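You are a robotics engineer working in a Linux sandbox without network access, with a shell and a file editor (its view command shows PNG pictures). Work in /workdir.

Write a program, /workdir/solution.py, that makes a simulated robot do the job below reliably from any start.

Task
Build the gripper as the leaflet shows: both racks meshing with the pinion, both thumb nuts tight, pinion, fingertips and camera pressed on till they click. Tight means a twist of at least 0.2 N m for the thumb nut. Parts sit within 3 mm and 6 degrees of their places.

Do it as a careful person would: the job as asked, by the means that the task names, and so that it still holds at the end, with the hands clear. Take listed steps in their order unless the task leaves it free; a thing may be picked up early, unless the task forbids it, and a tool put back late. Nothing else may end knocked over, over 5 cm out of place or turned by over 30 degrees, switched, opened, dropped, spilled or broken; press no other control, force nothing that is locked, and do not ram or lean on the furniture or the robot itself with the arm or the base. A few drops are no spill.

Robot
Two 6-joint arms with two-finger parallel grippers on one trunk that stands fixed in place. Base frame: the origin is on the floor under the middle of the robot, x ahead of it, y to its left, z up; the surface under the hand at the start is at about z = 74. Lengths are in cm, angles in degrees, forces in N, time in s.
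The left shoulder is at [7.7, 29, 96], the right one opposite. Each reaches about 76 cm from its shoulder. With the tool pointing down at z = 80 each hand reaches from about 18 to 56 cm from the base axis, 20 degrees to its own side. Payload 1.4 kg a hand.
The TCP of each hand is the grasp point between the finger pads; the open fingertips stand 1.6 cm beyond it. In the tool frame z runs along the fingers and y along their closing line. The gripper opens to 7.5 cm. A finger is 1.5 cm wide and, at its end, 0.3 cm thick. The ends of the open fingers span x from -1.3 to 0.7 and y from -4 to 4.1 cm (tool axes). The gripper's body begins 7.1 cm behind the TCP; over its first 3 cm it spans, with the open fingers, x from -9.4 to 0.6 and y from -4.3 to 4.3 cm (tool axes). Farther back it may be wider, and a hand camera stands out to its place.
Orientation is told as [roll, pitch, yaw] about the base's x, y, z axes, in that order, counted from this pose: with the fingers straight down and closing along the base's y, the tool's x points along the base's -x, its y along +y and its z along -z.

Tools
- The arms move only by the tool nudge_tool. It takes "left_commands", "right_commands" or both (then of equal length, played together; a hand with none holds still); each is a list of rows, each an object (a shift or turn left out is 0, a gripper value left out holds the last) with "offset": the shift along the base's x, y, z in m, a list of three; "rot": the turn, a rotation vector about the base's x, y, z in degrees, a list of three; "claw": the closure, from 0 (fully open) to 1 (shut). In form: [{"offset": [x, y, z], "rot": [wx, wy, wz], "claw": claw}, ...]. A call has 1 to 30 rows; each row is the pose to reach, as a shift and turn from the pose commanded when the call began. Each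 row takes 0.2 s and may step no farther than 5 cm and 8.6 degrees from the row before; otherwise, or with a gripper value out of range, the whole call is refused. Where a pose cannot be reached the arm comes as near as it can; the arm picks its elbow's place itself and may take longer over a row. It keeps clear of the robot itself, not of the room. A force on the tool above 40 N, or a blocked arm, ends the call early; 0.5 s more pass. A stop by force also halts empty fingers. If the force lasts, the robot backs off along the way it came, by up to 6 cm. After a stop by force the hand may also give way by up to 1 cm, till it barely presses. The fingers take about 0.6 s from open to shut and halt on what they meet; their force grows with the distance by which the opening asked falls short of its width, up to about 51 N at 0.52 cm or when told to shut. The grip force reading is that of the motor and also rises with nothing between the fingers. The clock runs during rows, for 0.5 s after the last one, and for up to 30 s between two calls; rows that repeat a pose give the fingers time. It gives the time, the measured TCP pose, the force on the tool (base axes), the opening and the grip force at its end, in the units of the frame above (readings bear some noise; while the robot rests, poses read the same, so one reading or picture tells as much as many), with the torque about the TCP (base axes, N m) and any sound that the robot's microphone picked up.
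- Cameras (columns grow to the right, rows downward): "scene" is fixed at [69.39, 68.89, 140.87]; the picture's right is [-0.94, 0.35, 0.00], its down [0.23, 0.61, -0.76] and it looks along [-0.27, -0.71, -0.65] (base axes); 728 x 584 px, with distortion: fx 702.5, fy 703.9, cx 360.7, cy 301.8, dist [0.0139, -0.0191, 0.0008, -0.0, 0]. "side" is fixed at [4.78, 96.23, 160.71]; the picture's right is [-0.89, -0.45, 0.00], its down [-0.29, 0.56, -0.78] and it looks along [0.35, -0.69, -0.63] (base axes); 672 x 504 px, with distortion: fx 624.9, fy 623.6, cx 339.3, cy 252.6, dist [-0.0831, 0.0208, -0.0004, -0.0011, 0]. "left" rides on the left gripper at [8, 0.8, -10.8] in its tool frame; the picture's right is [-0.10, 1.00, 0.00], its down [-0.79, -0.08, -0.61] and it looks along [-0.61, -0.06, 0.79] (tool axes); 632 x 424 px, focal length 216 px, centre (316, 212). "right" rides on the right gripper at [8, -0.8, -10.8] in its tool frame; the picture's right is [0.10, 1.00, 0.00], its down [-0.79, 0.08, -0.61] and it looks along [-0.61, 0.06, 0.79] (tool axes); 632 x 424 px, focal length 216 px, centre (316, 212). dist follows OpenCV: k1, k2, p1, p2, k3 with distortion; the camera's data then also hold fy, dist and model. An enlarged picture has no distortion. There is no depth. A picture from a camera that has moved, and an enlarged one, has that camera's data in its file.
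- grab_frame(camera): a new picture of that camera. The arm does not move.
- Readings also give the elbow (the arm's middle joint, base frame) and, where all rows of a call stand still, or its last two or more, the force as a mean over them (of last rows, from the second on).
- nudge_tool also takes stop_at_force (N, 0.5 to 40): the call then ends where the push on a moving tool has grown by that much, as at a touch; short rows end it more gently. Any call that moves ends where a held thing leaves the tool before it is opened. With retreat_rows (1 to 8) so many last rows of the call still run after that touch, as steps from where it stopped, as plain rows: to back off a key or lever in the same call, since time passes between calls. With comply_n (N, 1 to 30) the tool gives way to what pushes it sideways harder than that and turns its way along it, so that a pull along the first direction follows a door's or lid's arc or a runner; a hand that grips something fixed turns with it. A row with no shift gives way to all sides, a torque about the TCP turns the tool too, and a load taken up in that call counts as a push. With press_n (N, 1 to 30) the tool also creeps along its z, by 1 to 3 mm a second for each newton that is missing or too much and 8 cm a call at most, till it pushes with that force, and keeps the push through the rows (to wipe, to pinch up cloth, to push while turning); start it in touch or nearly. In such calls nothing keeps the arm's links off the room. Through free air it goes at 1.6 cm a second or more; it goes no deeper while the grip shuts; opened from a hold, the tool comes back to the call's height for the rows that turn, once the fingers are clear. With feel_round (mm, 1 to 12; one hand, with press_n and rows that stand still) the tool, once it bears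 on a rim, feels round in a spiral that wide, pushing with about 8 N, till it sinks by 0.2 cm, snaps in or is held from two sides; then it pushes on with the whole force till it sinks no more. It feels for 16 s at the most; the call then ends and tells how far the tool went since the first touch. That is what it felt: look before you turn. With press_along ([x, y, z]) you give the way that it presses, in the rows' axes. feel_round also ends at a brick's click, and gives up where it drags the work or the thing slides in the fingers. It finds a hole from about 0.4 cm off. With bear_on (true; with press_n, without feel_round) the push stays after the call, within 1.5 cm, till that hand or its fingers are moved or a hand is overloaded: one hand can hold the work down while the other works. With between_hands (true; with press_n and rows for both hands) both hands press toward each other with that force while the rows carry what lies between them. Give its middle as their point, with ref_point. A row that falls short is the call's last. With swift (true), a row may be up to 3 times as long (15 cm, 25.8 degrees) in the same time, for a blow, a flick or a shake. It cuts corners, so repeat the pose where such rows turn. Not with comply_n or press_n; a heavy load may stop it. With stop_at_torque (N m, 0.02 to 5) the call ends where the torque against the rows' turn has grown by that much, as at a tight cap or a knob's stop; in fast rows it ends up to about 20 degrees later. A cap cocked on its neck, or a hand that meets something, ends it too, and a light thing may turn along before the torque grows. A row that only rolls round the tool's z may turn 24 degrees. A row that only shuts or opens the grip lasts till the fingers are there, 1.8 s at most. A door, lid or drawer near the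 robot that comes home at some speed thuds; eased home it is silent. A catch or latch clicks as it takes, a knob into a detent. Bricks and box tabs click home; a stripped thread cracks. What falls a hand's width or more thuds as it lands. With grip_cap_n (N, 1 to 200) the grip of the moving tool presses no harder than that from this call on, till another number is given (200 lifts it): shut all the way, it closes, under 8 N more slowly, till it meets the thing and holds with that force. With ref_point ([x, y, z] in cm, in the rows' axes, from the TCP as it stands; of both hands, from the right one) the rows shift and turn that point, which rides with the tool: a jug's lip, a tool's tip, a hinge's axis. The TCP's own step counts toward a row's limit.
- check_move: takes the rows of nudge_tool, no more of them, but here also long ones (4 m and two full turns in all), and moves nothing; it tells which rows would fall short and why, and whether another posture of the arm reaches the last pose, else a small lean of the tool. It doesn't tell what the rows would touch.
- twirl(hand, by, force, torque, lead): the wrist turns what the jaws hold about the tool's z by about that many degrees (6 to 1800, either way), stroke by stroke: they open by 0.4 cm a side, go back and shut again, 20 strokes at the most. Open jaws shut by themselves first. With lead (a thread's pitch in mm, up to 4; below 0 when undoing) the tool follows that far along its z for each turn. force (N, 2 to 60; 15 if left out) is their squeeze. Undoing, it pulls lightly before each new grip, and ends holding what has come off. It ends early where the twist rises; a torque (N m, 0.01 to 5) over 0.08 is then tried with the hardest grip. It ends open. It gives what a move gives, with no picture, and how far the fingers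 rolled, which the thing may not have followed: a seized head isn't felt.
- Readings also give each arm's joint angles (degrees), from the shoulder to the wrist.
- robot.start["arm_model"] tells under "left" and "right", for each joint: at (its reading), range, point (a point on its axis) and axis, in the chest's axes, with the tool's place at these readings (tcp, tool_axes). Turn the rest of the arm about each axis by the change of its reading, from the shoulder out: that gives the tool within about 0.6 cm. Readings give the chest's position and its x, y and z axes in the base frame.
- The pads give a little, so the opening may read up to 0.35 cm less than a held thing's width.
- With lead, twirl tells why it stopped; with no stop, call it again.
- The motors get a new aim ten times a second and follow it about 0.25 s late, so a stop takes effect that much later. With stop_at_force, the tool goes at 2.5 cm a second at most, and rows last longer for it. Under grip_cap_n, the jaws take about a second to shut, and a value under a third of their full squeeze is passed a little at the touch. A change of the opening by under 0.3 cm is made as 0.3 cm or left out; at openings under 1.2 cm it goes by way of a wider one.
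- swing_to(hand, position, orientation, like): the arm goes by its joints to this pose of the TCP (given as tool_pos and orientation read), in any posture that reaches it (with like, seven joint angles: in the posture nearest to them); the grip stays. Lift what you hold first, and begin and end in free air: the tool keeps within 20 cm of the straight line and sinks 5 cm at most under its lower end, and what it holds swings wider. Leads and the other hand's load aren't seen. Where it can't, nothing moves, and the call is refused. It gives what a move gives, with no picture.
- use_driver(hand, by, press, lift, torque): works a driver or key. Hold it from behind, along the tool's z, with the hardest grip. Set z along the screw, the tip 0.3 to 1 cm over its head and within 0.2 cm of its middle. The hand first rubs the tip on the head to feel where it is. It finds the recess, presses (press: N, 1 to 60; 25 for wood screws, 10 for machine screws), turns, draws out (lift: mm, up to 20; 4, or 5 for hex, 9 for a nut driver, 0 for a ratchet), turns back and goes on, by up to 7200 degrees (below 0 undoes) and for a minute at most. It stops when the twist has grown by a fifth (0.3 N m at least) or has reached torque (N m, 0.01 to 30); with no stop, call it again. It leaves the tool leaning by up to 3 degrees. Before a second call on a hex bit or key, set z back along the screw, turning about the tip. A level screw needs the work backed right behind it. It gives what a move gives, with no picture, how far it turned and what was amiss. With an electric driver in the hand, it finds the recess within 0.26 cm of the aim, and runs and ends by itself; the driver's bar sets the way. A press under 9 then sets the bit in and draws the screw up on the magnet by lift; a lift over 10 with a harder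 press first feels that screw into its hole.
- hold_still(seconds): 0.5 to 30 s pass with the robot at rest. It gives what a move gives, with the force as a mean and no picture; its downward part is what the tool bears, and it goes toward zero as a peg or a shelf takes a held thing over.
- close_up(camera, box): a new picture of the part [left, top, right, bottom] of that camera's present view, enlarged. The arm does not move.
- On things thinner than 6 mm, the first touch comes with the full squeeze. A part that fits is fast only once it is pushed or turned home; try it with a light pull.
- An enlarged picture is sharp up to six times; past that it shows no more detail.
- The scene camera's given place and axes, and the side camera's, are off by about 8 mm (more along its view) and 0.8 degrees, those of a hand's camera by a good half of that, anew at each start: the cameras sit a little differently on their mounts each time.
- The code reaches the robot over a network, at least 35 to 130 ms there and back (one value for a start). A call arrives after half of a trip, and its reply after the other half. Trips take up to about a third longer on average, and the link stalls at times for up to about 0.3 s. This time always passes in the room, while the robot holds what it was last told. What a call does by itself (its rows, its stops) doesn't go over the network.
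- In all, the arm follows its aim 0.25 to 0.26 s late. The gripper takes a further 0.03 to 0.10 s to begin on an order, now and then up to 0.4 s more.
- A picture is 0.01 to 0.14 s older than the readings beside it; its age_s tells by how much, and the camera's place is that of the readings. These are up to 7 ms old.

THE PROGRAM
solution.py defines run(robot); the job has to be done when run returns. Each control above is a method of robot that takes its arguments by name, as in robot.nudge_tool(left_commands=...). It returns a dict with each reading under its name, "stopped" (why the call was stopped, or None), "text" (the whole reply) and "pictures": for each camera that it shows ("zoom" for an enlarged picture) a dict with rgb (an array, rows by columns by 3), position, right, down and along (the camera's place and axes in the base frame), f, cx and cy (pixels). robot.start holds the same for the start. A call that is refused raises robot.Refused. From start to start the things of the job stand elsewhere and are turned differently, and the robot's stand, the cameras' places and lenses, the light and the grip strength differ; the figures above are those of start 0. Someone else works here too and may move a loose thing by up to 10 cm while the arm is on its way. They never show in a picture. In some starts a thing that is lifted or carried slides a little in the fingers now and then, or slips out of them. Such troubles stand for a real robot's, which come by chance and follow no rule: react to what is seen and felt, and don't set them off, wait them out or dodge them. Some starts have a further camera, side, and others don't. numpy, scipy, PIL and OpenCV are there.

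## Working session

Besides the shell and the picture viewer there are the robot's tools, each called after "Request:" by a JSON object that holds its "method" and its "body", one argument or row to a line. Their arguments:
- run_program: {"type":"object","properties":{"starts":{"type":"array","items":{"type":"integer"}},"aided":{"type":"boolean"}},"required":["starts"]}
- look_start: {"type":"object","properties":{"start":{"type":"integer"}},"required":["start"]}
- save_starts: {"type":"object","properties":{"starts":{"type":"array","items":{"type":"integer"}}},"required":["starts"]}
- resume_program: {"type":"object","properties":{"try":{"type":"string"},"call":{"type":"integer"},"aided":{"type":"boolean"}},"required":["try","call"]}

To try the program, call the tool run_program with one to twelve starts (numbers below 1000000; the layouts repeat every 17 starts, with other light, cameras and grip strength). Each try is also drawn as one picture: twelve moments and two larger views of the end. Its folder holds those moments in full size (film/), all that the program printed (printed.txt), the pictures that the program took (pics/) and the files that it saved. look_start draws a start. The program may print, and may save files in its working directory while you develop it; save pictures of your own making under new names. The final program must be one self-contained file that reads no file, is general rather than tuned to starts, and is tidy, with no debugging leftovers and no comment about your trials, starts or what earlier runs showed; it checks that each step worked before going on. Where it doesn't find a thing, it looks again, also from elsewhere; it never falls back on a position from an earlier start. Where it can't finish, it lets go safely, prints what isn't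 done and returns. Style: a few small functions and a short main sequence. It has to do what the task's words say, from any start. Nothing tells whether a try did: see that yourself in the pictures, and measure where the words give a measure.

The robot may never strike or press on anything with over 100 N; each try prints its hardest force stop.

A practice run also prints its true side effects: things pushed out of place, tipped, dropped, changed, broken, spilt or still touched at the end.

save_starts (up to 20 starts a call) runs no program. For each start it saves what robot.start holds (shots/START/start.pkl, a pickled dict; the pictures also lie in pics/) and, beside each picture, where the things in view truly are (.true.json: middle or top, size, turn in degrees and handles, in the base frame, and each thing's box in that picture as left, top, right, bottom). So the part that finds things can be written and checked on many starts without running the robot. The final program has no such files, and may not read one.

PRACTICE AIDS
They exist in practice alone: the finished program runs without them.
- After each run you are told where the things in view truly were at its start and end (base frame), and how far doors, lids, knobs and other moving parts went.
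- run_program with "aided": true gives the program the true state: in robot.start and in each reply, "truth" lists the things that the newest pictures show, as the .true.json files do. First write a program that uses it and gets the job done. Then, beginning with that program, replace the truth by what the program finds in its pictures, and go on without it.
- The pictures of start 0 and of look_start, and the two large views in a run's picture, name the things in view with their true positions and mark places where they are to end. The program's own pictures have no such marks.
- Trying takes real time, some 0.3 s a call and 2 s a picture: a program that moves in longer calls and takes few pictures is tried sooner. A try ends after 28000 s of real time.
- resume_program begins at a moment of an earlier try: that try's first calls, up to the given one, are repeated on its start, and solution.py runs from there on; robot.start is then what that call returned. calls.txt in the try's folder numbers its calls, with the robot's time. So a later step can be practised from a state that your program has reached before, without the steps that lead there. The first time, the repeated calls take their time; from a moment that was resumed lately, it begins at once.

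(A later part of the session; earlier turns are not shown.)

View /workdir/dev/m.png

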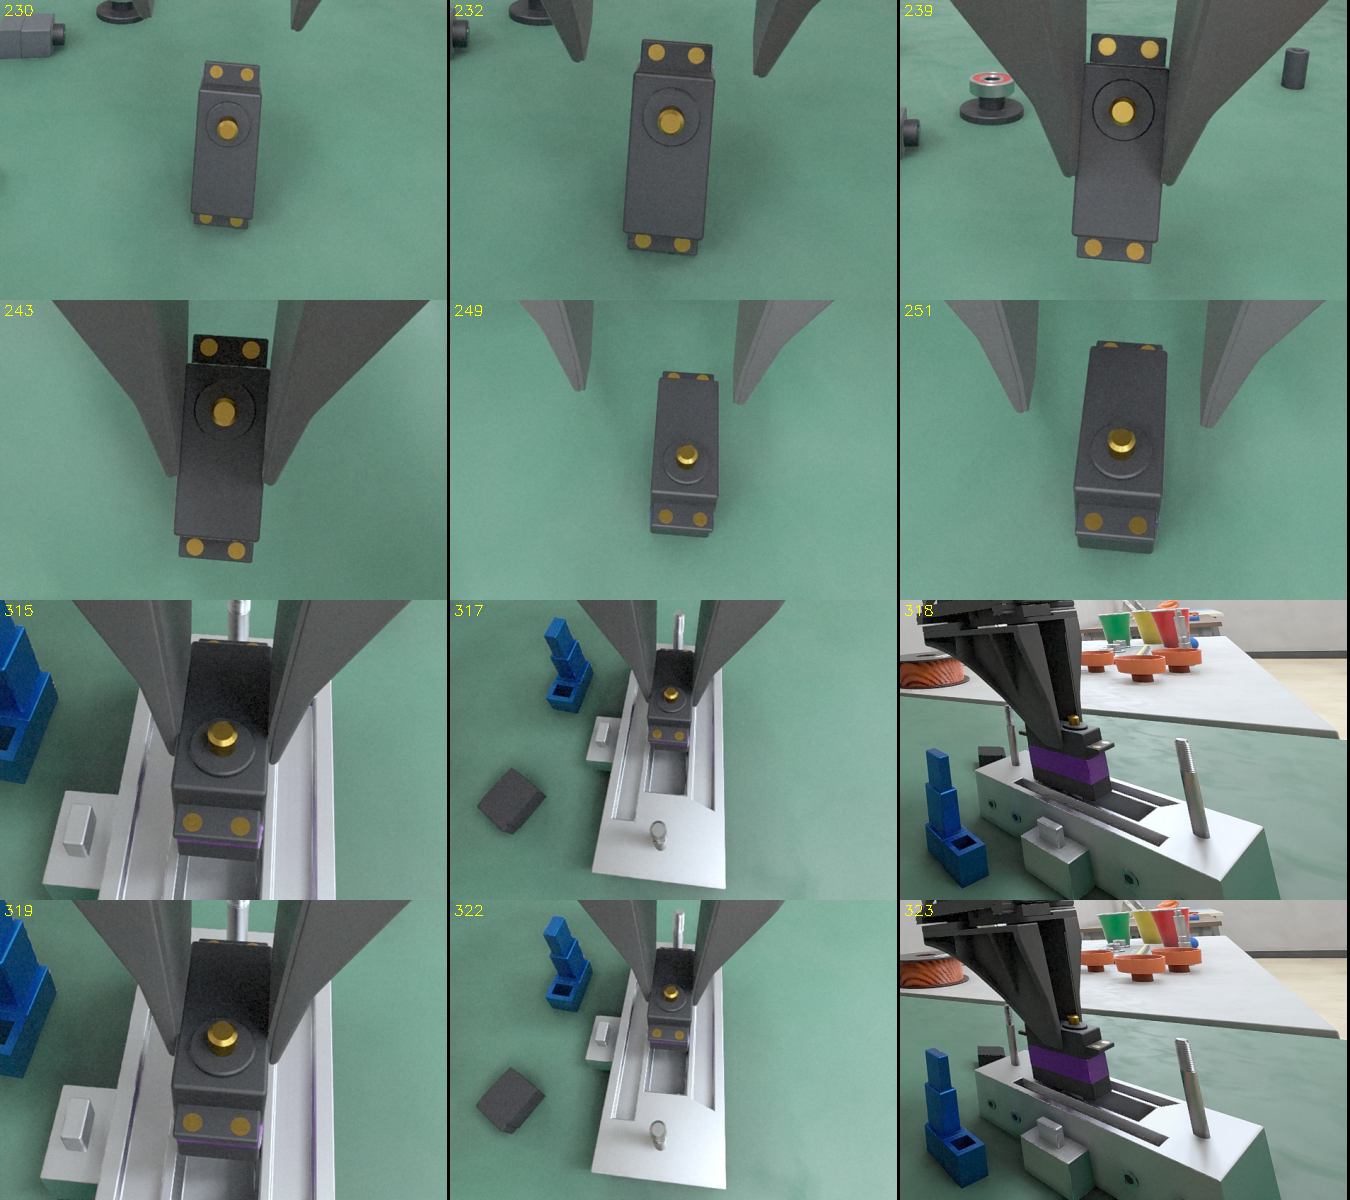

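```bash
cd /workdir && cat dev045/rec.py; cat dev045/replay.py; cat src/b_vis.py; ls data | grep seen
```

```text
"replays recorded runs and dumps what recognise saw"
import sys
src=open('replay.py').read().split("measure=M.measure")[0]
exec(src)
rec=M.recognise
def rec2(p,point,names,blockers,fallen=False,loose=.4):
    r=rec(p,point,names,blockers,fallen,loose)
    OUT.append(dict(kind='rec',run=run,call=R.n,names=names,file=p.file,camera=p.camera,tool=p.tool,gap=p.gap,point=point,blockers=thin(blockers),out=[(e,t.name,t.T) for e,t in r[:4]]));return r
M.recognise=rec2
loc=M.locate
def loc2(table,arm,thing,slide):
    T0=thing.T.copy();b=thin(table.blockers(thing.middle))
    try: loc(table,arm,thing,slide)
    finally:
        p=LAST[0];l=[x for x in LOG if x[0]=='pick'][-1]
        OUT.append(dict(kind='pick',run=run,call=R.n,name=thing.name,file=p.file,camera=p.camera,tool=p.tool,gap=p.gap,T=T0,slide=slide,blockers=b,out=(thing.T.copy(),l[1],l[2])))
M.locate=loc2
ch=M.check_hold
def ch2(arm,others=(),blockers=()):
    T0=arm.held.T.copy();n=R.n
    try: ch(arm,others,blockers)
    finally:
        if R.n>n:
            p=LAST[0];l=[x for x in LOG if x[0]=='held'][-1]
            OUT.append(dict(kind='hold',run=run,call=R.n,name=arm.held.name,width=arm.held.width,file=p.file,camera=p.camera,tool=p.tool,gap=p.gap,T=p.tool@T0,blockers=thin(blockers),others=[(o.file,o.camera) for o in others],out=(p.tool@arm.held.T,l[3]),first=l[2]))
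M.check_hold=ch2
for a in sys.argv[1:]:
    run,steps=a.split(':');steps=[int(x) for x in steps.split(',')]
    R=Replay(run);OUT.clear()
    for fn in sorted(glob.glob(R.dir+'/*begin*.pkl'),key=lambda f:int(os.path.basename(f).split('begin')[0])):
        if int(os.path.basename(fn).split('begin')[0]) not in steps: continue
        R.n,tb,_=pickle.load(open(fn,'rb'))
        for a in tb.arms: a.robot=R;a.reply={}
        try: M.persist(tb,M.build_in)
        except (End,M.Trouble) as e: print(run,os.path.basename(fn),repr(e))
    pickle.dump(OUT,open(f'/workdir/data/seen_{run}.pkl','wb'));print(run,len(OUT),flush=True)
"replays recorded runs step by step and dumps what pick and check_hold saw"
from hook import *
import re
class End(Exception): pass
class Replay:
    class Refused(Exception): pass
    def __init__(s,run):
        s.dir='/workdir/runs/'+run;s.calls={};fs=sorted((f for f in glob.glob(s.dir+'/pics/*.png') if not os.path.basename(f).startswith('000')),key=lambda f:int(os.path.basename(f).split('_')[0]));k=0
        for b in re.split(r'(?m)^#(?=\d+ )',open(s.dir+'/replies.txt').read())[1:]:
            h,t=b.split('\n',1);n,name=h.split()[:2];r=dict(text=t,stopped=None)
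            for l in t.split('\n'):
                if l.startswith('stopped'): r['stopped']=l
                elif ': ' in l:
                    a,v=l.split(': ',1)
                    try: r[a]=json.loads(v)
                    except Exception: r[a]=v
            if name in('close_up','grab_frame'): r['file']=fs[k];k+=1
            s.calls[int(n)]=name,r
    def __getattr__(s,k):
        def g(**a):
            s.n+=1
            if s.n not in s.calls: raise s.Refused()
            name,r=s.calls[s.n]
            if name!=k: raise End((s.n,name,k))
            if 'file' in r:
                d=json.load(open(r['file'][:-3]+'json'));d['rgb']=cv2.imread(r['file'])[...,::-1].copy();s.file=r['file']
                return dict(r,pictures={'zoom':d,a['camera']:d})
            return r
        return g
def thin(b): return [(next((n for n,x in M.SHAPES.items() if x is sh),None),T,m) for sh,T,m in b]
OUT=[];look=M.Arm.look;LOG=[]
def look2(arm,*a,**k):
    p=look(arm,*a,**k);p.file=R.file;p.gap=arm.gap;p.tool=arm.tool();LAST[0]=p;return p
LAST=[None];M.Arm.look=look2;M.log=lambda *a:LOG.append(a)
measure=M.measure
def measure2(arm,shapes,T,spread,slide=0.,blockers=()):
    r=measure(arm,shapes,T,spread,slide,blockers);p=LAST[0]
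    OUT.append(dict(kind='pick',run=run,call=R.n,name=thin([(shapes[0][0],0,0)])[0][0],file=p.file,camera=p.camera,tool=p.tool,gap=p.gap,T=T,spread=spread,slide=slide,blockers=thin(blockers),out=r));return r
M.measure=measure2;ch=M.check_hold
def ch2(arm,others=(),blockers=()):
    T0=arm.held.T.copy();n=R.n
    try: ch(arm,others,blockers)
    finally:
        if R.n>n:
            p=LAST[0];l=[x for x in LOG if x[0]=='held'][-1]
            OUT.append(dict(kind='hold',run=run,call=R.n,name=arm.held.name,width=arm.held.width,file=p.file,camera=p.camera,tool=p.tool,gap=p.gap,T=p.tool@T0,blockers=thin(blockers),others=len(others),out=(p.tool@arm.held.T,l[3]),first=l[2]))
M.check_hold=ch2
for run in sys.argv[1:]:
    R=Replay(run);OUT.clear()
    for fn in sorted(glob.glob(R.dir+'/*begin*.pkl'),key=lambda f:int(os.path.basename(f).split('begin')[0])):
        R.n,tb,_=pickle.load(open(fn,'rb'))
        for a in tb.arms: a.robot=R;a.reply={}
        try: M.persist(tb,M.build_in)
        except (End,M.Trouble) as e: print(run,os.path.basename(fn),repr(e))
    pickle.dump(OUT,open(f'/workdir/data/seen_{run}.pkl','wb'));print(run,len(OUT),flush=True)
# ---------------------------------------------------------------- fitting shapes to pictures

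class Picture:
    """A camera's picture, with the camera's pose in the base frame."""

    def __init__(self, data, camera=None):
        self.rgb = data["rgb"]
        self.f, self.centre = data["f"], np.array([data["cx"], data["cy"]]) - 0.5
        self.size = np.array(self.rgb.shape[1::-1])
        axes = Rotation.from_matrix(np.array([data["right"], data["down"], data["along"]]).T)
        self.camera = pose(data["position"], axes.as_matrix()) if camera is None else camera
        self.smooth = cv2.GaussianBlur(self.rgb.astype(np.float32), (0, 0), 0.8)
        self.blockers, self.maps = [], {}

    def pixels(self, points):
        local = apply(inv(self.camera), points)
        return local[..., :2] / np.maximum(local[..., 2:], 0.1) * self.f + self.centre

    def on_plane(self, uv, z):
        """Where the rays through these pixels meet the level plane at height z."""
        uv = np.asarray(uv, float)
        rays = np.concatenate([(uv - self.centre) / self.f, np.ones_like(uv[..., :1])], -1) @ self.camera[:3, :3].T
        return self.camera[:3, 3] + rays * (z - self.camera[2, 3]) / np.minimum(rays[..., 2:], -1e-3)

    def hides(self, points, blockers):
        """Which points lie behind one of the (shape, pose, margin) blockers."""
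        hidden = np.zeros(len(points), bool)
        for shape, T, margin in blockers:
            start = apply(inv(T), points)
            ray = apply(inv(T), self.camera[:3, 3]) - start
            for planes in shape.planes:
                rate = planes[:, :3] @ ray.T
                t = (margin - planes[:, 3:] - planes[:, :3] @ start.T) / np.where(rate == 0, 1e-9, rate)
                hidden |= np.where(rate < 0, t, 0).max(0) < np.where(rate >= 0, t, 1).min(0)
        return hidden

    def edges(self, shape, T, blockers=(), every=1):
        """The shape's edge points that are in sight: in the base frame, as pixels, and their normals there."""
        E = shape.points[::every]
        centre, along, n1, n2 = E[:, :3], E[:, 3:6], E[:, 6:9], E[:, 9:12]
        view = unit(apply(inv(T), self.camera[:3, 3]) - centre)
        front1, front2 = (n1 * view).sum(1) > 0, (n2 * view).sum(1) > 0
        grazing = unit(np.cross(along, view))
        grazing *= np.sign((grazing * (n1 + n2)).sum(1))[:, None]
        points = apply(T, centre + E[:, 12:13] * np.where((front1 ^ front2)[:, None], grazing, unit(n1 + n2)))
        uv = self.pixels(points)
        seen = ((front1 ^ front2) | (front1 & front2 & (E[:, 13] == 0))) & ((uv > 3) & (uv < self.size - 4)).all(1)
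        seen[seen] = ~self.hides(points[seen], [(shape, T, -0.025), *self.blockers, *blockers])
        points, uv = points[seen], uv[seen]
        d = unit(self.pixels(points + 0.01 * along[seen] @ T[:3, :3].T) - uv)
        return points, uv, np.c_[d[:, 1], -d[:, 0]]

    def steps(self, uv, normals, reach):
        """How far along each normal the likeliest colour step lies, and how much it counts."""
        s = np.arange(-int(reach) - 3, int(reach) + 4.0)
        grid = uv[:, None] + s[:, None] * normals[:, None]
        across = np.c_[-normals[:, 1], normals[:, 0]][:, None]
        profile = sum(cv2.remap(self.smooth, (grid + k * across).astype(np.float32), None, cv2.INTER_LINEAR,
                                borderMode=cv2.BORDER_REPLICATE) for k in (-1.5, 0, 1.5)) / 3
        slope = np.linalg.norm(profile[:, 2:] - profile[:, :-2], axis=2) / 2
        slope *= np.sqrt(130 / (profile[:, 1:-1].mean((1, 2))[:, None] + 30))
        s, a, b, c = s[2:-2], slope[:, :-2], slope[:, 1:-1], slope[:, 2:]
        merit = np.where((b >= a) & (b > c) & (b > 1.5), b / (b + 6), 0) * np.exp(-0.5 * (s / (0.6 * reach)) ** 2)
        best = np.arange(len(uv)), merit.argmax(1)
        a, b, c = a[best], b[best], c[best]
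        fraction = np.clip(0.5 * (a - c) / np.minimum(a - 2 * b + c, -1e-6), -0.5, 0.5)
        return s[best[1]] + fraction, np.where(merit[best] > 0, b / (b + 6), 0)

    def group_edges(self, shapes, T, blockers, every):
        """Like `edges`, for a rigid group of (shape, pose in the group)."""
        placed = [(shape, T @ at, 0.02) for shape, at in shapes]
        found = [self.edges(shape, at, [*blockers, *placed[:i], *placed[i + 1:]], every) for i, (shape, at, _) in enumerate(placed)]
        return (np.vstack(column) for column in zip(*found))

    def misfit(self, shapes, T, blockers, reach):
        """A row for each edge point of the group: how far off it shows, its weight, and how the pose moves it."""
        points, uv, normals = self.group_edges(shapes, T, blockers, 1 + (reach > 6))
        if not len(points):
            return np.zeros((0, 8))
        local = apply(inv(self.camera), points)
        g = normals * self.f / local[:, 2:]
        g = np.c_[g, -(g * local[:, :2]).sum(1) / local[:, 2]] @ self.camera[:3, :3].T @ T[:3, :3]
        return np.column_stack([*self.steps(uv, normals, reach), g, np.cross(apply(inv(T), points), g)])

    def evidence(self, shape, T, blockers):
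        """The length of the shape's edges that the picture bears out, less that of the others."""
        points, uv, normals = self.edges(shape, T, blockers)
        if len(points) < 12:
            return 0.0
        offset, weight = self.steps(uv, normals, 2)
        reach = 2.5 * shape.step
        crowd = (1 - cdist(uv, uv) * apply(inv(self.camera), points)[:, 2] / self.f / reach).clip(0).sum(1)
        return float(((weight * (np.abs(offset) < 1.3) - 0.25) / crowd).sum() * reach)

    def edge_maps(self, scale):
        """How strongly the shrunken picture shows an edge, for each of twelve directions."""
        if scale not in self.maps:
            small = cv2.resize(self.smooth, None, fx=1 / scale, fy=1 / scale, interpolation=cv2.INTER_AREA)
            small = cv2.GaussianBlur(small, (0, 0), 0.6)
            gain = np.sqrt(130 / (small.mean(2, keepdims=True) + 30))
            gx, gy = (cv2.Sobel(small, -1, k, 1 - k, scale=1 / 8) * gain for k in (1, 0))
            maps = []
            for c, s in ring(1, 24)[:12]:
                g = np.linalg.norm(gx * c + gy * s, axis=2) - 1.5 * np.linalg.norm(gy * c - gx * s, axis=2)
                maps.append(cv2.GaussianBlur((g.clip(0) / (g.clip(0) + 6)).astype(np.float32), (0, 0), 0.8))
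            self.maps[scale] = np.array(maps)
        return self.maps[scale]

    def slide(self, shapes, T, reach, blockers=(), level_=False):
        """Shifts the group across the view (or along the table) by up to `reach` to where its edges match best."""
        points, uv, normals = self.group_edges(shapes, T, blockers, 2)
        if len(points) < 8:
            return T, 0.0
        depth = apply(inv(self.camera), points)[:, 2].mean()
        scale = int(np.clip(np.ptp(uv, axis=0).max() / 45, 2, 6))
        r = int(reach * self.f / depth / scale) + 1
        maps = np.pad(self.edge_maps(scale), ((0, 0), (r + 1, r + 1), (r + 1, r + 1)))
        k = np.round(np.arctan2(normals[:, 1], normals[:, 0]) * 12 / np.pi).astype(int) % 12
        u, v = np.round((uv + 0.5) / scale + 0.5).astype(int).T
        match = np.lib.stride_tricks.sliding_window_view(maps, (2 * r + 1, 2 * r + 1), (1, 2))[k, v, u].mean(0)
        moved = (np.array(np.unravel_index(match.argmax(), match.shape))[::-1] - r) * scale
        middle = points.mean(0)
        if level_:
            shift = self.on_plane(self.pixels(middle) + moved, middle[2]) - middle
        else:
            shift = self.camera[:3, :2] @ moved * depth / self.f
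        return pose(shift) @ T, float(match.max())

    def silhouette(self, placed, scale=1):
        """Which pixels of the shrunken picture these (shape, pose, ...) cover."""
        mask = np.zeros(self.size[::-1] // scale, np.uint8)
        for shape, T, *_ in placed:
            for solid in shape.solids:
                corners = (self.pixels(apply(T, solid)) + 0.5) / scale - 0.5
                cv2.fillConvexPoly(mask, cv2.convexHull((corners.clip(-5000, 5000) * 8).astype(np.int32)), 1, shift=3)
        return mask

    def hues(self):
        """How much green there is against red and against blue."""
        logs = np.log(cv2.GaussianBlur(self.smooth, (0, 0), 0.5 + self.f / 1000) + 4)
        return logs[..., 1] - logs[..., 0], logs[..., 1] - logs[..., 2]

    def mat(self):
        """Which pixels show the green mat."""
        if "mat" not in self.maps:
            against_red, against_blue = self.hues()
            green = self.maps["mat"] = (against_red > 0.13) & (against_blue > 0.04)
            if green.mean() > 0.02:
                bright = self.smooth[..., 1] > 0.22 * np.median(self.smooth[green, 1])
                green &= bright & (against_red > 0.42 * np.median(against_red[green]))
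        return self.maps["mat"].astype(np.uint8)

    def on_grid(self, mask, points):
        """The mask's values where these points show in it; 0 outside the picture."""
        return cv2.remap(mask.astype(np.float32), self.pixels(points).clip(-9, 9999).astype(np.float32), None, cv2.INTER_LINEAR)

    def standing(self, blockers):
        """The shrunken picture as 1 where something stands out from the mat, -1 on the mat, and 0 on the blockers."""
        scale = 4 if self.f > 400 else 2
        off_mat = cv2.resize(1 - 2 * self.mat().astype(np.float32), self.size // scale, interpolation=cv2.INTER_AREA)
        return off_mat * (1 - self.silhouette([*self.blockers, *blockers], scale))

    def cut_out(self, shapes, T, standing, reach):
        """Shifts the shapes along the table by up to `reach`, to where they cover best what stands out from it."""
        scale = self.size[0] // standing.shape[1]
        mask = self.silhouette([(shape, T) for shape in shapes], scale)
        band = cv2.dilate(mask, np.ones((7, 7), np.uint8)) - mask
        x, y, w, h = cv2.boundingRect(band)
        if mask.sum() < 10 or band.sum() < 10:
            return T, 0.0
        middle = apply(T, shapes[0].middle)
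        r = int(reach * self.f / apply(inv(self.camera), middle)[2] / scale) + 1
        pattern = (mask / mask.sum() - band / band.sum())[y:y + h, x:x + w].astype(np.float32)
        match = cv2.matchTemplate(np.pad(standing, r)[y:y + h + 2 * r, x:x + w + 2 * r], pattern, cv2.TM_CCORR)
        _, best, _, at = cv2.minMaxLoc(match)
        return pose(self.on_plane(self.pixels(middle) + scale * (np.array(at) - r), middle[2]) - middle) @ T, best / 2


def fit(pictures, shapes, T, spread, reach=12, blockers=(), prior=None, axes=None):
    """Refines the pose T of a group whose edges show within `reach` pixels; gives it with a score from 0 to 1.

    `spread` tells how far it may shift and turn from the prior, along the group's or the given axes.
    """
    prior = T if prior is None else prior
    frame = np.kron(np.eye(2), np.eye(3) if axes is None else axes[:3, :3].T @ T[:3, :3])
    stiffness = frame.T @ np.diag(1 / np.square(spread)) @ frame
    for reach in [r for r in (24, 16, 12, 8, 5, 3, 2, 2) if r <= reach]:
        rows = np.vstack([picture.misfit(shapes, T, blockers, reach) for picture in pictures])
        if len(rows) < 12:
            return T, 0.0
        offset, weight, J, x = rows[:, 0], rows[:, 1], rows[:, 2:], np.zeros(6)
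        for width in (reach, 0.6 * reach, 0.4 * reach):
            w = weight / (1 + ((offset - J @ x) / width) ** 2) ** 2 / (1 + 0.3 * reach) ** 2
            x = np.linalg.solve(J.T @ (J * w[:, None]) + stiffness, J.T @ (w * offset) + stiffness @ change(T, prior))
        T = T @ pose(x[:3], x[3:])
    return T, float(np.mean(weight * (np.abs(offset - J @ x) < 1.3)))


def alone(name):
    return [(SHAPES[name], np.eye(4))]
seen_042_start35.pkl
seen_042_start36.pkl
seen_042_start37.pkl
seen_042_start41.pkl
seen_042_start42.pkl
seen_042_start44.pkl
seen_042_start46.pkl
seen_042_start47.pkl
seen_042_start48.pkl
seen_042_start49.pkl
seen_042_start50.pkl
seen_042_start51.pkl
seen_043_start33.pkl
seen_043_start53.pkl
seen_043_start56.pkl
seen_043_start57.pkl
seen_043_start60.pkl
seen_043_start61.pkl
```

```bash
cd /workdir && cat src/c_arm.py; cat dev/tail2.txt; cat dev/tail3.txt
```

```text
# ---------------------------------------------------------------- the arms

JOINTS = [0, 1, 3, 4, 5, 6]
DOWN = spin(180, Y)
FRICTION = np.array([0.3, 1.2, 0.7, 0.6, 0.72, 0.65]) * DEG
LEAST_STEP = np.array([0.25, 0.65, 0.35, 0.45, 0.22, 0.3]) * DEG
KICK, KICK_YIELD = np.array([0.5, 2.8, 1.2, 1.05, 0.7, 0.7]) * DEG, np.array([0.35, 0.5, 0.35, 0.4, 0.33, 0.33])
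STIFFNESS = np.array([80, 80, 80, 40, 10, 10]) * 100.0
LOWEST = np.array([-90, -90, 25, -90, 15, -180]) * DEG
OPEN = 7.5


def tool_pose(at, yaw=0, lean=0):
    """Fingers down at this point; the hand then leans toward its camera's side by `lean` degrees."""
    return pose(at) @ spin(yaw) @ spin(-lean, Y) @ DOWN


@cache
def hand_points(gap):
    """Points on the hand, its camera and its wrist in the tool frame, and the room that each needs."""
    points = []
    for z in (1.55, 1.0, 0.4, -0.3, -1.2, -2.2, -3.2, -4.3, -5.6, -7.1):
        back = np.interp(z, (-5.6, -4.3, -1.2, 1.55), (-9.4, -4.33, -2.57, -0.6))
        thick = np.interp(z, (-5.6, -4.3, -1.2, 1.55), (2.6, 2.0, 0.76, 0.28))
        for x, k in product(np.linspace(back, 0.66, int((0.66 - back) / (0.75 - 0.1 * z)) + 2), (1, -1)):
            points += [(x, k * (gap / 2 + t), z) for t in (0, thick)]
    points += product(np.linspace(-9.4, 0.6, 8), np.linspace(-4.6, 4.6, 7), (-7.1, -10))
    points += [(-4.4 + x, y, z) for z in range(-9, -25, -2) for x, y in ring(3.1 if z > -16 else 4.8, 12)]
    down, along = np.array([-0.79, 0, -0.61]), np.array([-0.61, 0, 0.79])
    points += [[8, y, -10.8] + a * down + b * along for y, a, b in product((-2, -0.7, 0.7, 2), (-1.2, 0, 1.2), (0, -2.3))]
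    points += [(x, 0, -12) for x in range(1, 8)]
    points = np.array(points)
    return points, np.clip(0.07 * (1.55 - points[:, 2]), 0, 0.6)


def off_board(points):
    """How far these points are from the board that carries the arms."""
    outside = np.stack([points[..., 0] - 14.3, np.abs(points[..., 2] - 82.5) - 2.5])
    return np.linalg.norm(outside.clip(0), axis=0) + outside.max(0).clip(max=0)


def kept_off(T, gap):
    """The tool pose, shifted as little as keeps the robot from stopping the hand at its own board."""
    for _ in range(4):
        points = apply(T, hand_points(gap)[0])
        nearest = points[off_board(points).argmin()]
        if off_board(nearest) > 2.35:
            break
        T = pose((2.4 - off_board(nearest)) * unit(off_board(nearest + 0.01 * np.eye(3)) - off_board(nearest))) @ T
    return T


class Arm:
    """One arm with its hand and camera. Joint angles are the motors' readings; poses are true ones."""

    def __init__(self, robot, side):
        self.robot, self.side = robot, side
        model, chest = robot.start["arm_model"][side], np.round(robot.start["chest position"], 1)
        self.home, self.limits = np.radians(model["at"])[JOINTS], np.radians(model["range"])[JOINTS]
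        self.pivots, self.axes = np.array(model["point"])[JOINTS] + chest, unit(np.array(model["axis"])[JOINTS])
        self.home_tool = pose(model["tcp"] + chest, Rotation.from_matrix(np.array(model["tool_axes"]).T).as_matrix())
        self.bias, self.sounds, self.held, self.adrift = np.zeros(6), "", None, False
        self.read(robot.start)
        self.lens = Picture(robot.start["pictures"][side])
        self.mount = inv(self.chain(self.q)[0]) @ self.lens.camera
        self.aim, self.opening = self.chain(self.q)[0], OPEN

    def chain(self, q):
        """The tool's pose, its Jacobian and the joints' places for these angles of the links."""
        T, axes, pivots = np.eye(4), [], []
        for axis, pivot, angle in zip(self.axes, self.pivots, q - self.home):
            axes.append(T[:3, :3] @ axis)
            pivots.append(apply(T, pivot))
            R = cv2.Rodrigues(axis * angle)[0]
            T = T @ pose(pivot - R @ pivot, R)
        T = T @ self.home_tool
        return T, np.c_[np.cross(axes, T[:3, 3] - pivots), axes].T, np.array(pivots)

    def tool(self, q=None):
        return self.chain((self.q if q is None else q) + self.bias)[0]

    def jacobian(self, q=None):
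        return self.chain((self.q if q is None else q) + self.bias)[1]

    def angles(self, T):
        """Joint angles for a stack of tool poses, in closed form; nan where the arm is too short."""
        (a0, n, _, _, a4, a5), (p0, p1, p2, p3, p4, p5) = self.axes, self.pivots
        wrist0 = p4 + a4 * ((p5 - p4) @ a4)
        R = T[..., :3, :3] @ self.home_tool[:3, :3].T
        wrist = R @ (wrist0 - self.home_tool[:3, 3]) + T[..., :3, 3]
        d0 = angle_about(a0, wrist0 - p0, wrist - p0)
        roll_axis = turned(a0, -d0, R @ a5)
        yaw_axis = unit(np.cross(n, roll_axis)) * np.sign(np.cross(n, a5) @ a4)
        pitch = angle_about(n, a4, yaw_axis)
        d4 = angle_about(a4, a5, turned(n, -pitch, roll_axis))
        d5 = -angle_about(a5, a4, (turned(a0, d0, yaw_axis)[..., None, :] @ R)[..., 0, :])
        reach = p0 + turned(a0, -d0, wrist - p0) - turned(n, pitch, wrist0 - p3) - p1
        upper, fore = p2 - p1, p3 - p2
        cosine = ((reach ** 2).sum(-1) - upper @ upper - fore @ fore) / 2 / np.sqrt((upper @ upper) * (fore @ fore))
        d2 = np.arccos(np.where(np.abs(cosine) < 1, cosine, np.nan)) - angle_about(n, upper, fore)
        d1 = angle_about(n, upper + turned(n, d2, fore), reach)
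        q = self.home + np.stack([d0, d1, d2, pitch - d1 - d2, d4, d5], -1) - self.bias
        return (q + np.pi) % (2 * np.pi) - np.pi

    def room(self, q):
        """The least angle that the joints have left before their ends, in degrees."""
        low = np.maximum(self.limits[:, 0], LOWEST)
        return np.nan_to_num(np.minimum(q - low, self.limits[:, 1] - q).min(-1) / DEG, nan=-99)

    def solve(self, T):
        q = self.angles(T)
        if self.room(q) < -3:
            raise Trouble(f"the {self.side} arm cannot reach")
        F, J, _ = self.chain(q + self.bias)
        return (q + np.linalg.solve(J, error(F, T))).clip(*(self.limits + [0.3 * DEG, -0.3 * DEG]).T)

    def lifted(self, q, height):
        """A posture near q with the tool at least this high, as far as the arm's length allows."""
        goal, weights = self.tool(q), np.array([1, 1, 3, 6, 6, 6])
        if goal[2, 3] > height - 0.1:
            return q
        goal[2, 3] = height
        for _ in range(6):
            T, J, _ = self.chain(q + self.bias)
            q = q + np.linalg.lstsq(np.vstack([J * weights[:, None], 6 * np.eye(6)]),
                                    np.r_[error(T, goal) * weights, np.zeros(6)], rcond=None)[0]
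            q = q.clip(np.maximum(self.limits[:, 0] + DEG, LOWEST), self.limits[:, 1] - DEG)
        return q

    def above(self, T, height):
        """The pose this high over T, or as near to that as the arm's length allows."""
        return self.tool(self.lifted(self.solve(T), T[2, 3] + height))

    def lookout(self, T, point):
        """How far outward the tool has to go from T for its camera to see the point past the robot's board."""
        ray = (T @ self.mount)[:3, 3] - point
        share = np.clip((85 - point[2]) / max(ray[2], 1), 0.1, 1)
        return max(17.8 - point[0] - share * ray[0], 0) / share

    def read(self, reply):
        """Takes the readings over; the tool's pose makes the coarsely given joint angles finer."""
        q = np.radians(reply[self.side + "_joint angles"])[JOINTS]
        turn = Rotation.from_euler("xyz", reply[self.side + "_orientation"], degrees=True).as_matrix()
        self.reading = pose(reply[self.side + "_tool_pos"], turn) @ DOWN
        F, J, _ = self.chain(q)
        weights = np.array([0.1, 0.1, 0.1, 1, 1, 1])
        self.q = q + np.linalg.lstsq(np.vstack([J * weights[:, None], np.eye(6)]),
                                     np.r_[error(F, self.reading) * weights, np.zeros(6)], rcond=None)[0]
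        self.gap, self.reply = reply[self.side + "_finger_gap"], reply
        self.sounds += str(reply.get("heard", ""))

    def rows(self, path, pace=1.0):
        """The motors' aims along a path of joint angles, with as many in between as the step limits ask."""
        aims, last = [], self.aim
        for q in path:
            step = error(last, kept_off(self.chain(q)[0], max(self.gap, self.opening)))
            n = int(max(np.linalg.norm(step[:3]) / 4.5, np.linalg.norm(step[3:]) / (8 * DEG)) / pace) + 1
            aims += [pose(last[:3, 3] + step[:3] * k / n, pose(turn=step[3:] * k / n)[:3, :3] @ last[:3, :3])
                     for k in range(1, n + 1)]
            last = aims[-1]
        return aims

    def commands(self, aims):
        steps = [error(self.aim, aim) for aim in aims]
        return {self.side + "_commands": [dict(offset=(s[:3] / 100).tolist(), rot=(s[3:] / DEG).tolist(),
                                               claw=float(np.clip(1 - self.opening / OPEN, 0, 1))) for s in steps]}

    def play(self, path, pace=1.0, **options):
        aims = self.rows(path, pace)
        for k in range(0, len(aims), 30):
            reply = self.robot.nudge_tool(**self.commands(aims[k:k + 30]), **options)
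            self.aim = aims[k:k + 30][-1]
            self.read(reply)
            if reply["stopped"] or "out of reach" in reply["text"]:
                self.anchor()
                raise Trouble(f"the {self.side} arm was stopped: {reply['stopped'] or 'out of reach'}")

    def rest(self):
        """Takes the strain off the joints."""
        self.play([self.q])

    def swing(self, aim, q):
        """Lets the robot find its own way to this aim of the motors, in a posture like q."""
        angles = Rotation.from_matrix((aim @ DOWN)[:3, :3]).as_euler("xyz", degrees=True)
        try:
            self.read(self.robot.swing_to(hand=self.side, position=aim[:3, 3].tolist(), orientation=angles.tolist(),
                                          like=np.insert(q / DEG, 2, 0).tolist()))
            self.aim, self.adrift = aim, False
        except self.robot.Refused:
            self.aim, self.adrift = self.reading, True

    def anchor(self):
        """Makes the motors' aim known again, in free air."""
        self.swing(kept_off(self.reading, self.gap), self.q)

    def open_to(self, gap, **options):
        self.opening = min(gap, OPEN)
        self.play([self.q] * 2, **options)

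    def follow(self, path, pace=1.0, **options):
        """Goes along a path of joint angles, leading each joint by the lag that its friction causes."""
        path = np.array([self.q, *path])
        moves = np.diff(path, axis=0)
        total = np.abs(moves).sum(0)
        lead = FRICTION * np.clip(moves / (np.abs(moves).max(0) * 0.15 + 1e-9), -1, 1) * np.clip(total / (0.3 * DEG), 0, 1)
        self.play([path[0] + lead[0], *(path[1:] + lead), path[-1] + lead[-1], path[-1]], pace, **options)

    def round_about(self, start, point, degrees, step, sink=0.0):
        """The joints' path that turns the hand from pose `start` about the upright line through a point."""
        return [self.solve(pose(point - sink * s * Z) @ spin(degrees * s) @ pose(-point) @ start)
                for s in np.linspace(0, 1, int(abs(degrees) / step) + 2)]

    def line(self, T, step=1.5):
        """Moves the tool straight to T."""
        start = self.tool()
        way = error(start, T)
        n = int(max(np.linalg.norm(way[:3]) / step, np.linalg.norm(way[3:]) / (6 * DEG))) + 1
        self.follow([self.solve(pose(start[:3, 3] + way[:3] * k / n, pose(turn=way[3:] * k / n)[:3, :3] @ start[:3, :3]))
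                     for k in range(1, n + 1)])

    def rise(self, height):
        """Lifts the tool straight up, as far as the arm's length allows."""
        self.follow([self.lifted(self.q, self.tool()[2, 3] + up) for up in np.linspace(0, height, int(height / 1.2) + 2)[1:]])

    def settle(self, T, tolerance=(0.15, 0.15, 0.12)):
        """Works off what friction has left of the way to T, with the outer joints alone as it gets less."""
        for tries in range(5):
            miss = error(self.tool(), T)
            if np.all(np.abs(miss[:3]) < tolerance) and np.linalg.norm(miss[3:]) < 1.5 * DEG:
                return
            weights = np.array([1, 1, 1, 8, 8, 8])
            J, free = self.jacobian() * weights[:, None], np.ones(6, bool)
            while free.any():
                step = np.zeros(6)
                step[free] = np.linalg.lstsq(J[:, free], miss * weights, rcond=None)[0]
                share = np.where(free, np.abs(step) / LEAST_STEP, 9)
                if share.min() > 0.75:
                    break
                free[share.argmin()] = False
            step = np.sign(step) * np.maximum(np.abs(step), LEAST_STEP) * free
            self.play([self.q + step + np.sign(step) * FRICTION] * 3 + [self.q + step])

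    def pulse(self, step):
        """Turns joints by less than their friction lets them follow, with one short kick."""
        kick = np.sign(step) * (KICK + np.abs(step) / KICK_YIELD)
        self.play([self.q + np.where(np.abs(step) > 0.03 * DEG, kick, 0), self.q + step])

    def miss(self, part, target, lever):
        """The joints' step that brings the held part to the target, by the shoulder (joint 1) and the wrist.

        Also gives how far beside it and how tilted the part would end by the shoulder's share alone;
        its turn about the upright counts with this lever.
        """
        at = self.tool() @ part
        J = self.jacobian()
        J[:3] += np.cross(J[3:].T, at[:3, 3] - self.tool()[:3, 3]).T
        rows, joints = ([0, 1, 2, 5], [1, 3, 4, 5]) if lever else ([0, 1, 2], [1, 3, 4])
        step, way = np.zeros(6), error(at, target)
        if not lever:
            way[3:] = np.cross(at[:3, 2], target[:3, 2])
        step[joints] = np.linalg.solve(J[np.ix_(rows, joints)], way[rows])
        way -= J[:, 1] * step[1]
        return step, max(np.hypot(*way[:2]), abs(way[5]) * lever), np.hypot(*way[3:5])

    def trim(self, part, target, lever):
        """Sets the wrist so that the shoulder alone will bring the held part to the target."""
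        for tries in range(10):
            step, beside, _ = self.miss(part, target, lever)
            if beside < 0.03 + 0.004 * tries:
                break
            step[1] = 0
            self.pulse(step.clip(-0.8 * DEG, 0.8 * DEG))
        return tries

    def dip(self, depth):
        """Lowers the tool (or raises it) with the shoulder alone, so that the other joints stay stuck."""
        step = np.eye(6)[1] * -depth / self.jacobian()[2, 1]
        lead = np.sign(step) * FRICTION * 1.15
        self.play([self.q + lead + step * s for s in (0, 0.4, 0.7, 1, 1)] + [self.q + step])

    def load(self, q, point, force, moving=(0, 1, 0.5, 0, 0, 0)):
        """By how much the motors have to lead the joints to put this force on a point, if these joints are to move."""
        T, J, _ = self.chain(q + self.bias)
        lead = (J[:3].T + np.cross(J[3:].T, point - T[:3, 3])) @ force / STIFFNESS
        return lead + FRICTION * np.clip(3 * lead / FRICTION, -1, 1) * moving

    def press(self, point, force, shove):
        """Shoves a point of the hand sideways with one force, and then presses it down with the other."""
        aside, down = self.load(self.q, point, shove, (0, 0, 0, 1, 1, 0)), self.load(self.q, point, -force * Z)
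        with suppress(Trouble):
            self.play([self.q + aside * s for s in (0.4, 0.7, 1, 1) if shove.any()]
                      + [self.q + aside + down * s for s in (0.2, 0.4, 0.6, 0.8, 1, 1, 1)])
        log("press", force, shove.round(1), self.reply[self.side + "_wrist_force"], self.sounds)
        self.rest()

    def look(self, points=None, margin=0.5):
        """A picture of the hand camera: the whole view, or enlarged round these points."""
        self.lens.camera = self.tool() @ self.mount
        if points is None:
            data = self.robot.grab_frame(camera=self.side)["pictures"][self.side]
        else:
            uv, size = self.lens.pixels(points), self.lens.size
            depth = max(apply(inv(self.lens.camera), points)[:, 2].mean(), 5)
            half = size / 2 * np.clip(((np.ptp(uv, axis=0) + 2 * margin * self.lens.f / depth) / size).max(), 1 / 6, 0.99)
            middle = ((uv.min(0) + uv.max(0)) / 2).clip(half, size - half)
            box = np.r_[middle - half, middle + half].round().astype(int).tolist()
            data = self.robot.close_up(camera=self.side, box=box)["pictures"]["zoom"]
        picture = Picture(data, self.lens.camera)
        picture.blockers = [(jaws_shape(self.gap), self.tool(), 0.04)]
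        return picture

    def find_mount(self):
        """Finds from its view of the open fingers how the camera sits on the hand."""
        picture = self.look(apply(self.tool(), np.array([[0, -5.5, 1.5], [0, 5.5, 1.5], [0, -5.5, -3.5], [0, 5.5, -3.5]])), 1)
        picture.blockers, jaws = [], [(jaws_shape(self.gap), np.eye(4))]
        T = picture.slide(jaws, self.tool(), 1.3)[0]
        T, score = fit([picture], jaws, T, [0.5] * 3 + [0.007] * 3, 16, prior=self.tool())
        if score > 0.5:
            self.mount = inv(T) @ picture.camera
        return score > 0.5


import pickle, sys, time, types
_run = run


def true(name):
    return "call %d t %s" % (Proxy.n, Proxy.t)


def log(*items):
    print(*(f"[{' '.join(f'{v:.1f}' for v in i * np.repeat([10, 1 / DEG], 3))}]" if isinstance(i, np.ndarray) and i.shape == (6,) else
            round(i, 2) if isinstance(i, float) else i for i in items), file=open('log.txt', 'a'))


class Proxy:
    n, t, table, truth = 0, 0, None, []

    def __init__(s, robot):
        s._r, s.start = robot, robot.start

    def __getattr__(s, k):
        if k.startswith('_'):
            raise AttributeError(k)
        f = getattr(s._r, k)
        if isinstance(f, type):
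            return f

        def g(**a):
            Proxy.n += 1
            if Proxy.n > 3600:
                raise Trouble('dev abort')
            r = f(**a)
            Proxy.t = r.get('t', Proxy.t)
            Proxy.truth = r.get('truth') or Proxy.truth
            with open('replies.txt', 'a') as o:
                o.write(f"#{Proxy.n} {k} {({x: y for x, y in a.items() if 'commands' not in x})} rows={len(a.get('left_commands', a.get('right_commands', [])))}\n{r['text']}\n")
            if r.get('stopped') or r.get('heard'):
                log('#%d' % Proxy.n, 'stopped:', r.get('stopped'), 'heard:', r.get('heard'))
            return r
        return g


def checkpoint(tag, side=None):
    table = Proxy.table
    keep = [(a.robot, a.reply, a.lens.smooth, a.lens.rgb) for a in table.arms]
    for a in table.arms:
        a.robot = a.reply = a.lens.smooth = a.lens.rgb = None
    if tag != 'hover':
        with suppress(Exception):
            pickle.dump((Proxy.n, table, side), open(f'{len(table.built)}{tag}_{Proxy.n}.pkl', 'wb'))
    for a, k in zip(table.arms, keep):
        a.robot, a.reply, a.lens.smooth, a.lens.rgb = k
    if tag == 'begin':
        log('STEP', len(table.built), 'call', Proxy.n, 't', Proxy.t, 'cpu %.0f' % time.process_time())


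def run(robot):
    np.set_printoptions(precision=2, suppress=True, linewidth=200)
    module = sys.modules['main'] = types.ModuleType('main')
    for c in (Table, Arm, Thing, Shape, Picture):
        c.__module__ = 'main'
        setattr(module, c.__name__, c)
    init = Table.__init__

    def grab(t, arms):
        init(t, arms)
        Proxy.table = Proxy.table or t
    Table.__init__ = grab
    pickle.dump(robot.start, open('start.pkl', 'wb'))
    try:
        _run(Proxy(robot))
    except Exception as e:
        import traceback
        log(traceback.format_exc())
        print('CRASH', repr(e)[:100])
    print('built', len(Proxy.table.built) - 1, 'calls', Proxy.n, 't', Proxy.t)


import random as _random
_travel, _identify, _dropped = Table.travel, identify, Counter()
NAMES = {'gripper body':'body','servo':'servo','ball bearing':'bearing','cover plate':'cover','gear rack':'rack','black spacer':'spacer','gripper finger':'finger','brass pinion':'pinion','thumb nut':'nut','rubber fingertip':'tip','wrist camera':'camera'}


def travel(table, arm, T):
    key = len(table.built), arm.held and arm.held.name
    rng = _random.Random(f"{arm.home}{key}")
    if arm.held and holding(arm) and not _dropped[key] and np.linalg.norm(T[:3, 3] - arm.tool()[:3, 3]) > 8:
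        _dropped[key] += 1
        if rng.random() < (0.2 if key[1] in ('cover', 'body') else 0.5):
            path, _ = table.route(arm, T)
            arm.follow(path[:max(1, int(len(path) * rng.uniform(0.15, 0.7)))])
            if key[1] not in ('cover', 'body'):
                arm.rise(rng.uniform(0.3, 2))
                with suppress(Trouble):
                    goal = arm.tool() @ spin(rng.uniform(-40, 40), Y)
                    if arm.room(arm.angles(goal)) > 3 and table.route(arm, goal)[1] > 0:
                        arm.follow(table.route(arm, goal)[0])
            log('DROP', key, 'from', apply(arm.tool(), arm.held.middle).round(1), true(None))
            arm.open_to(arm.held.width + 1.5)
            arm.open_to(0)
            raise Trouble('let go on purpose')
    return _travel(table, arm, T)


def identify(table, point, size, names, fallen=False):
    thing = _identify(table, point, size, names, fallen)
    if fallen:
        log('FOUND', thing and (thing.name, thing.middle.round(1).tolist(), thing.T[2, :3].round(2).tolist()), 'TRUTH',
            [(NAMES[t['name']], t['centre'], t.get('tilt'), t.get('foot_top_z')) for t in Proxy.truth if NAMES.get(t['name']) in names and np.linalg.norm(np.array(t['centre'][:2]) - point[:2]) < 5], true(None))
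    return thing


Table.travel = travel
```

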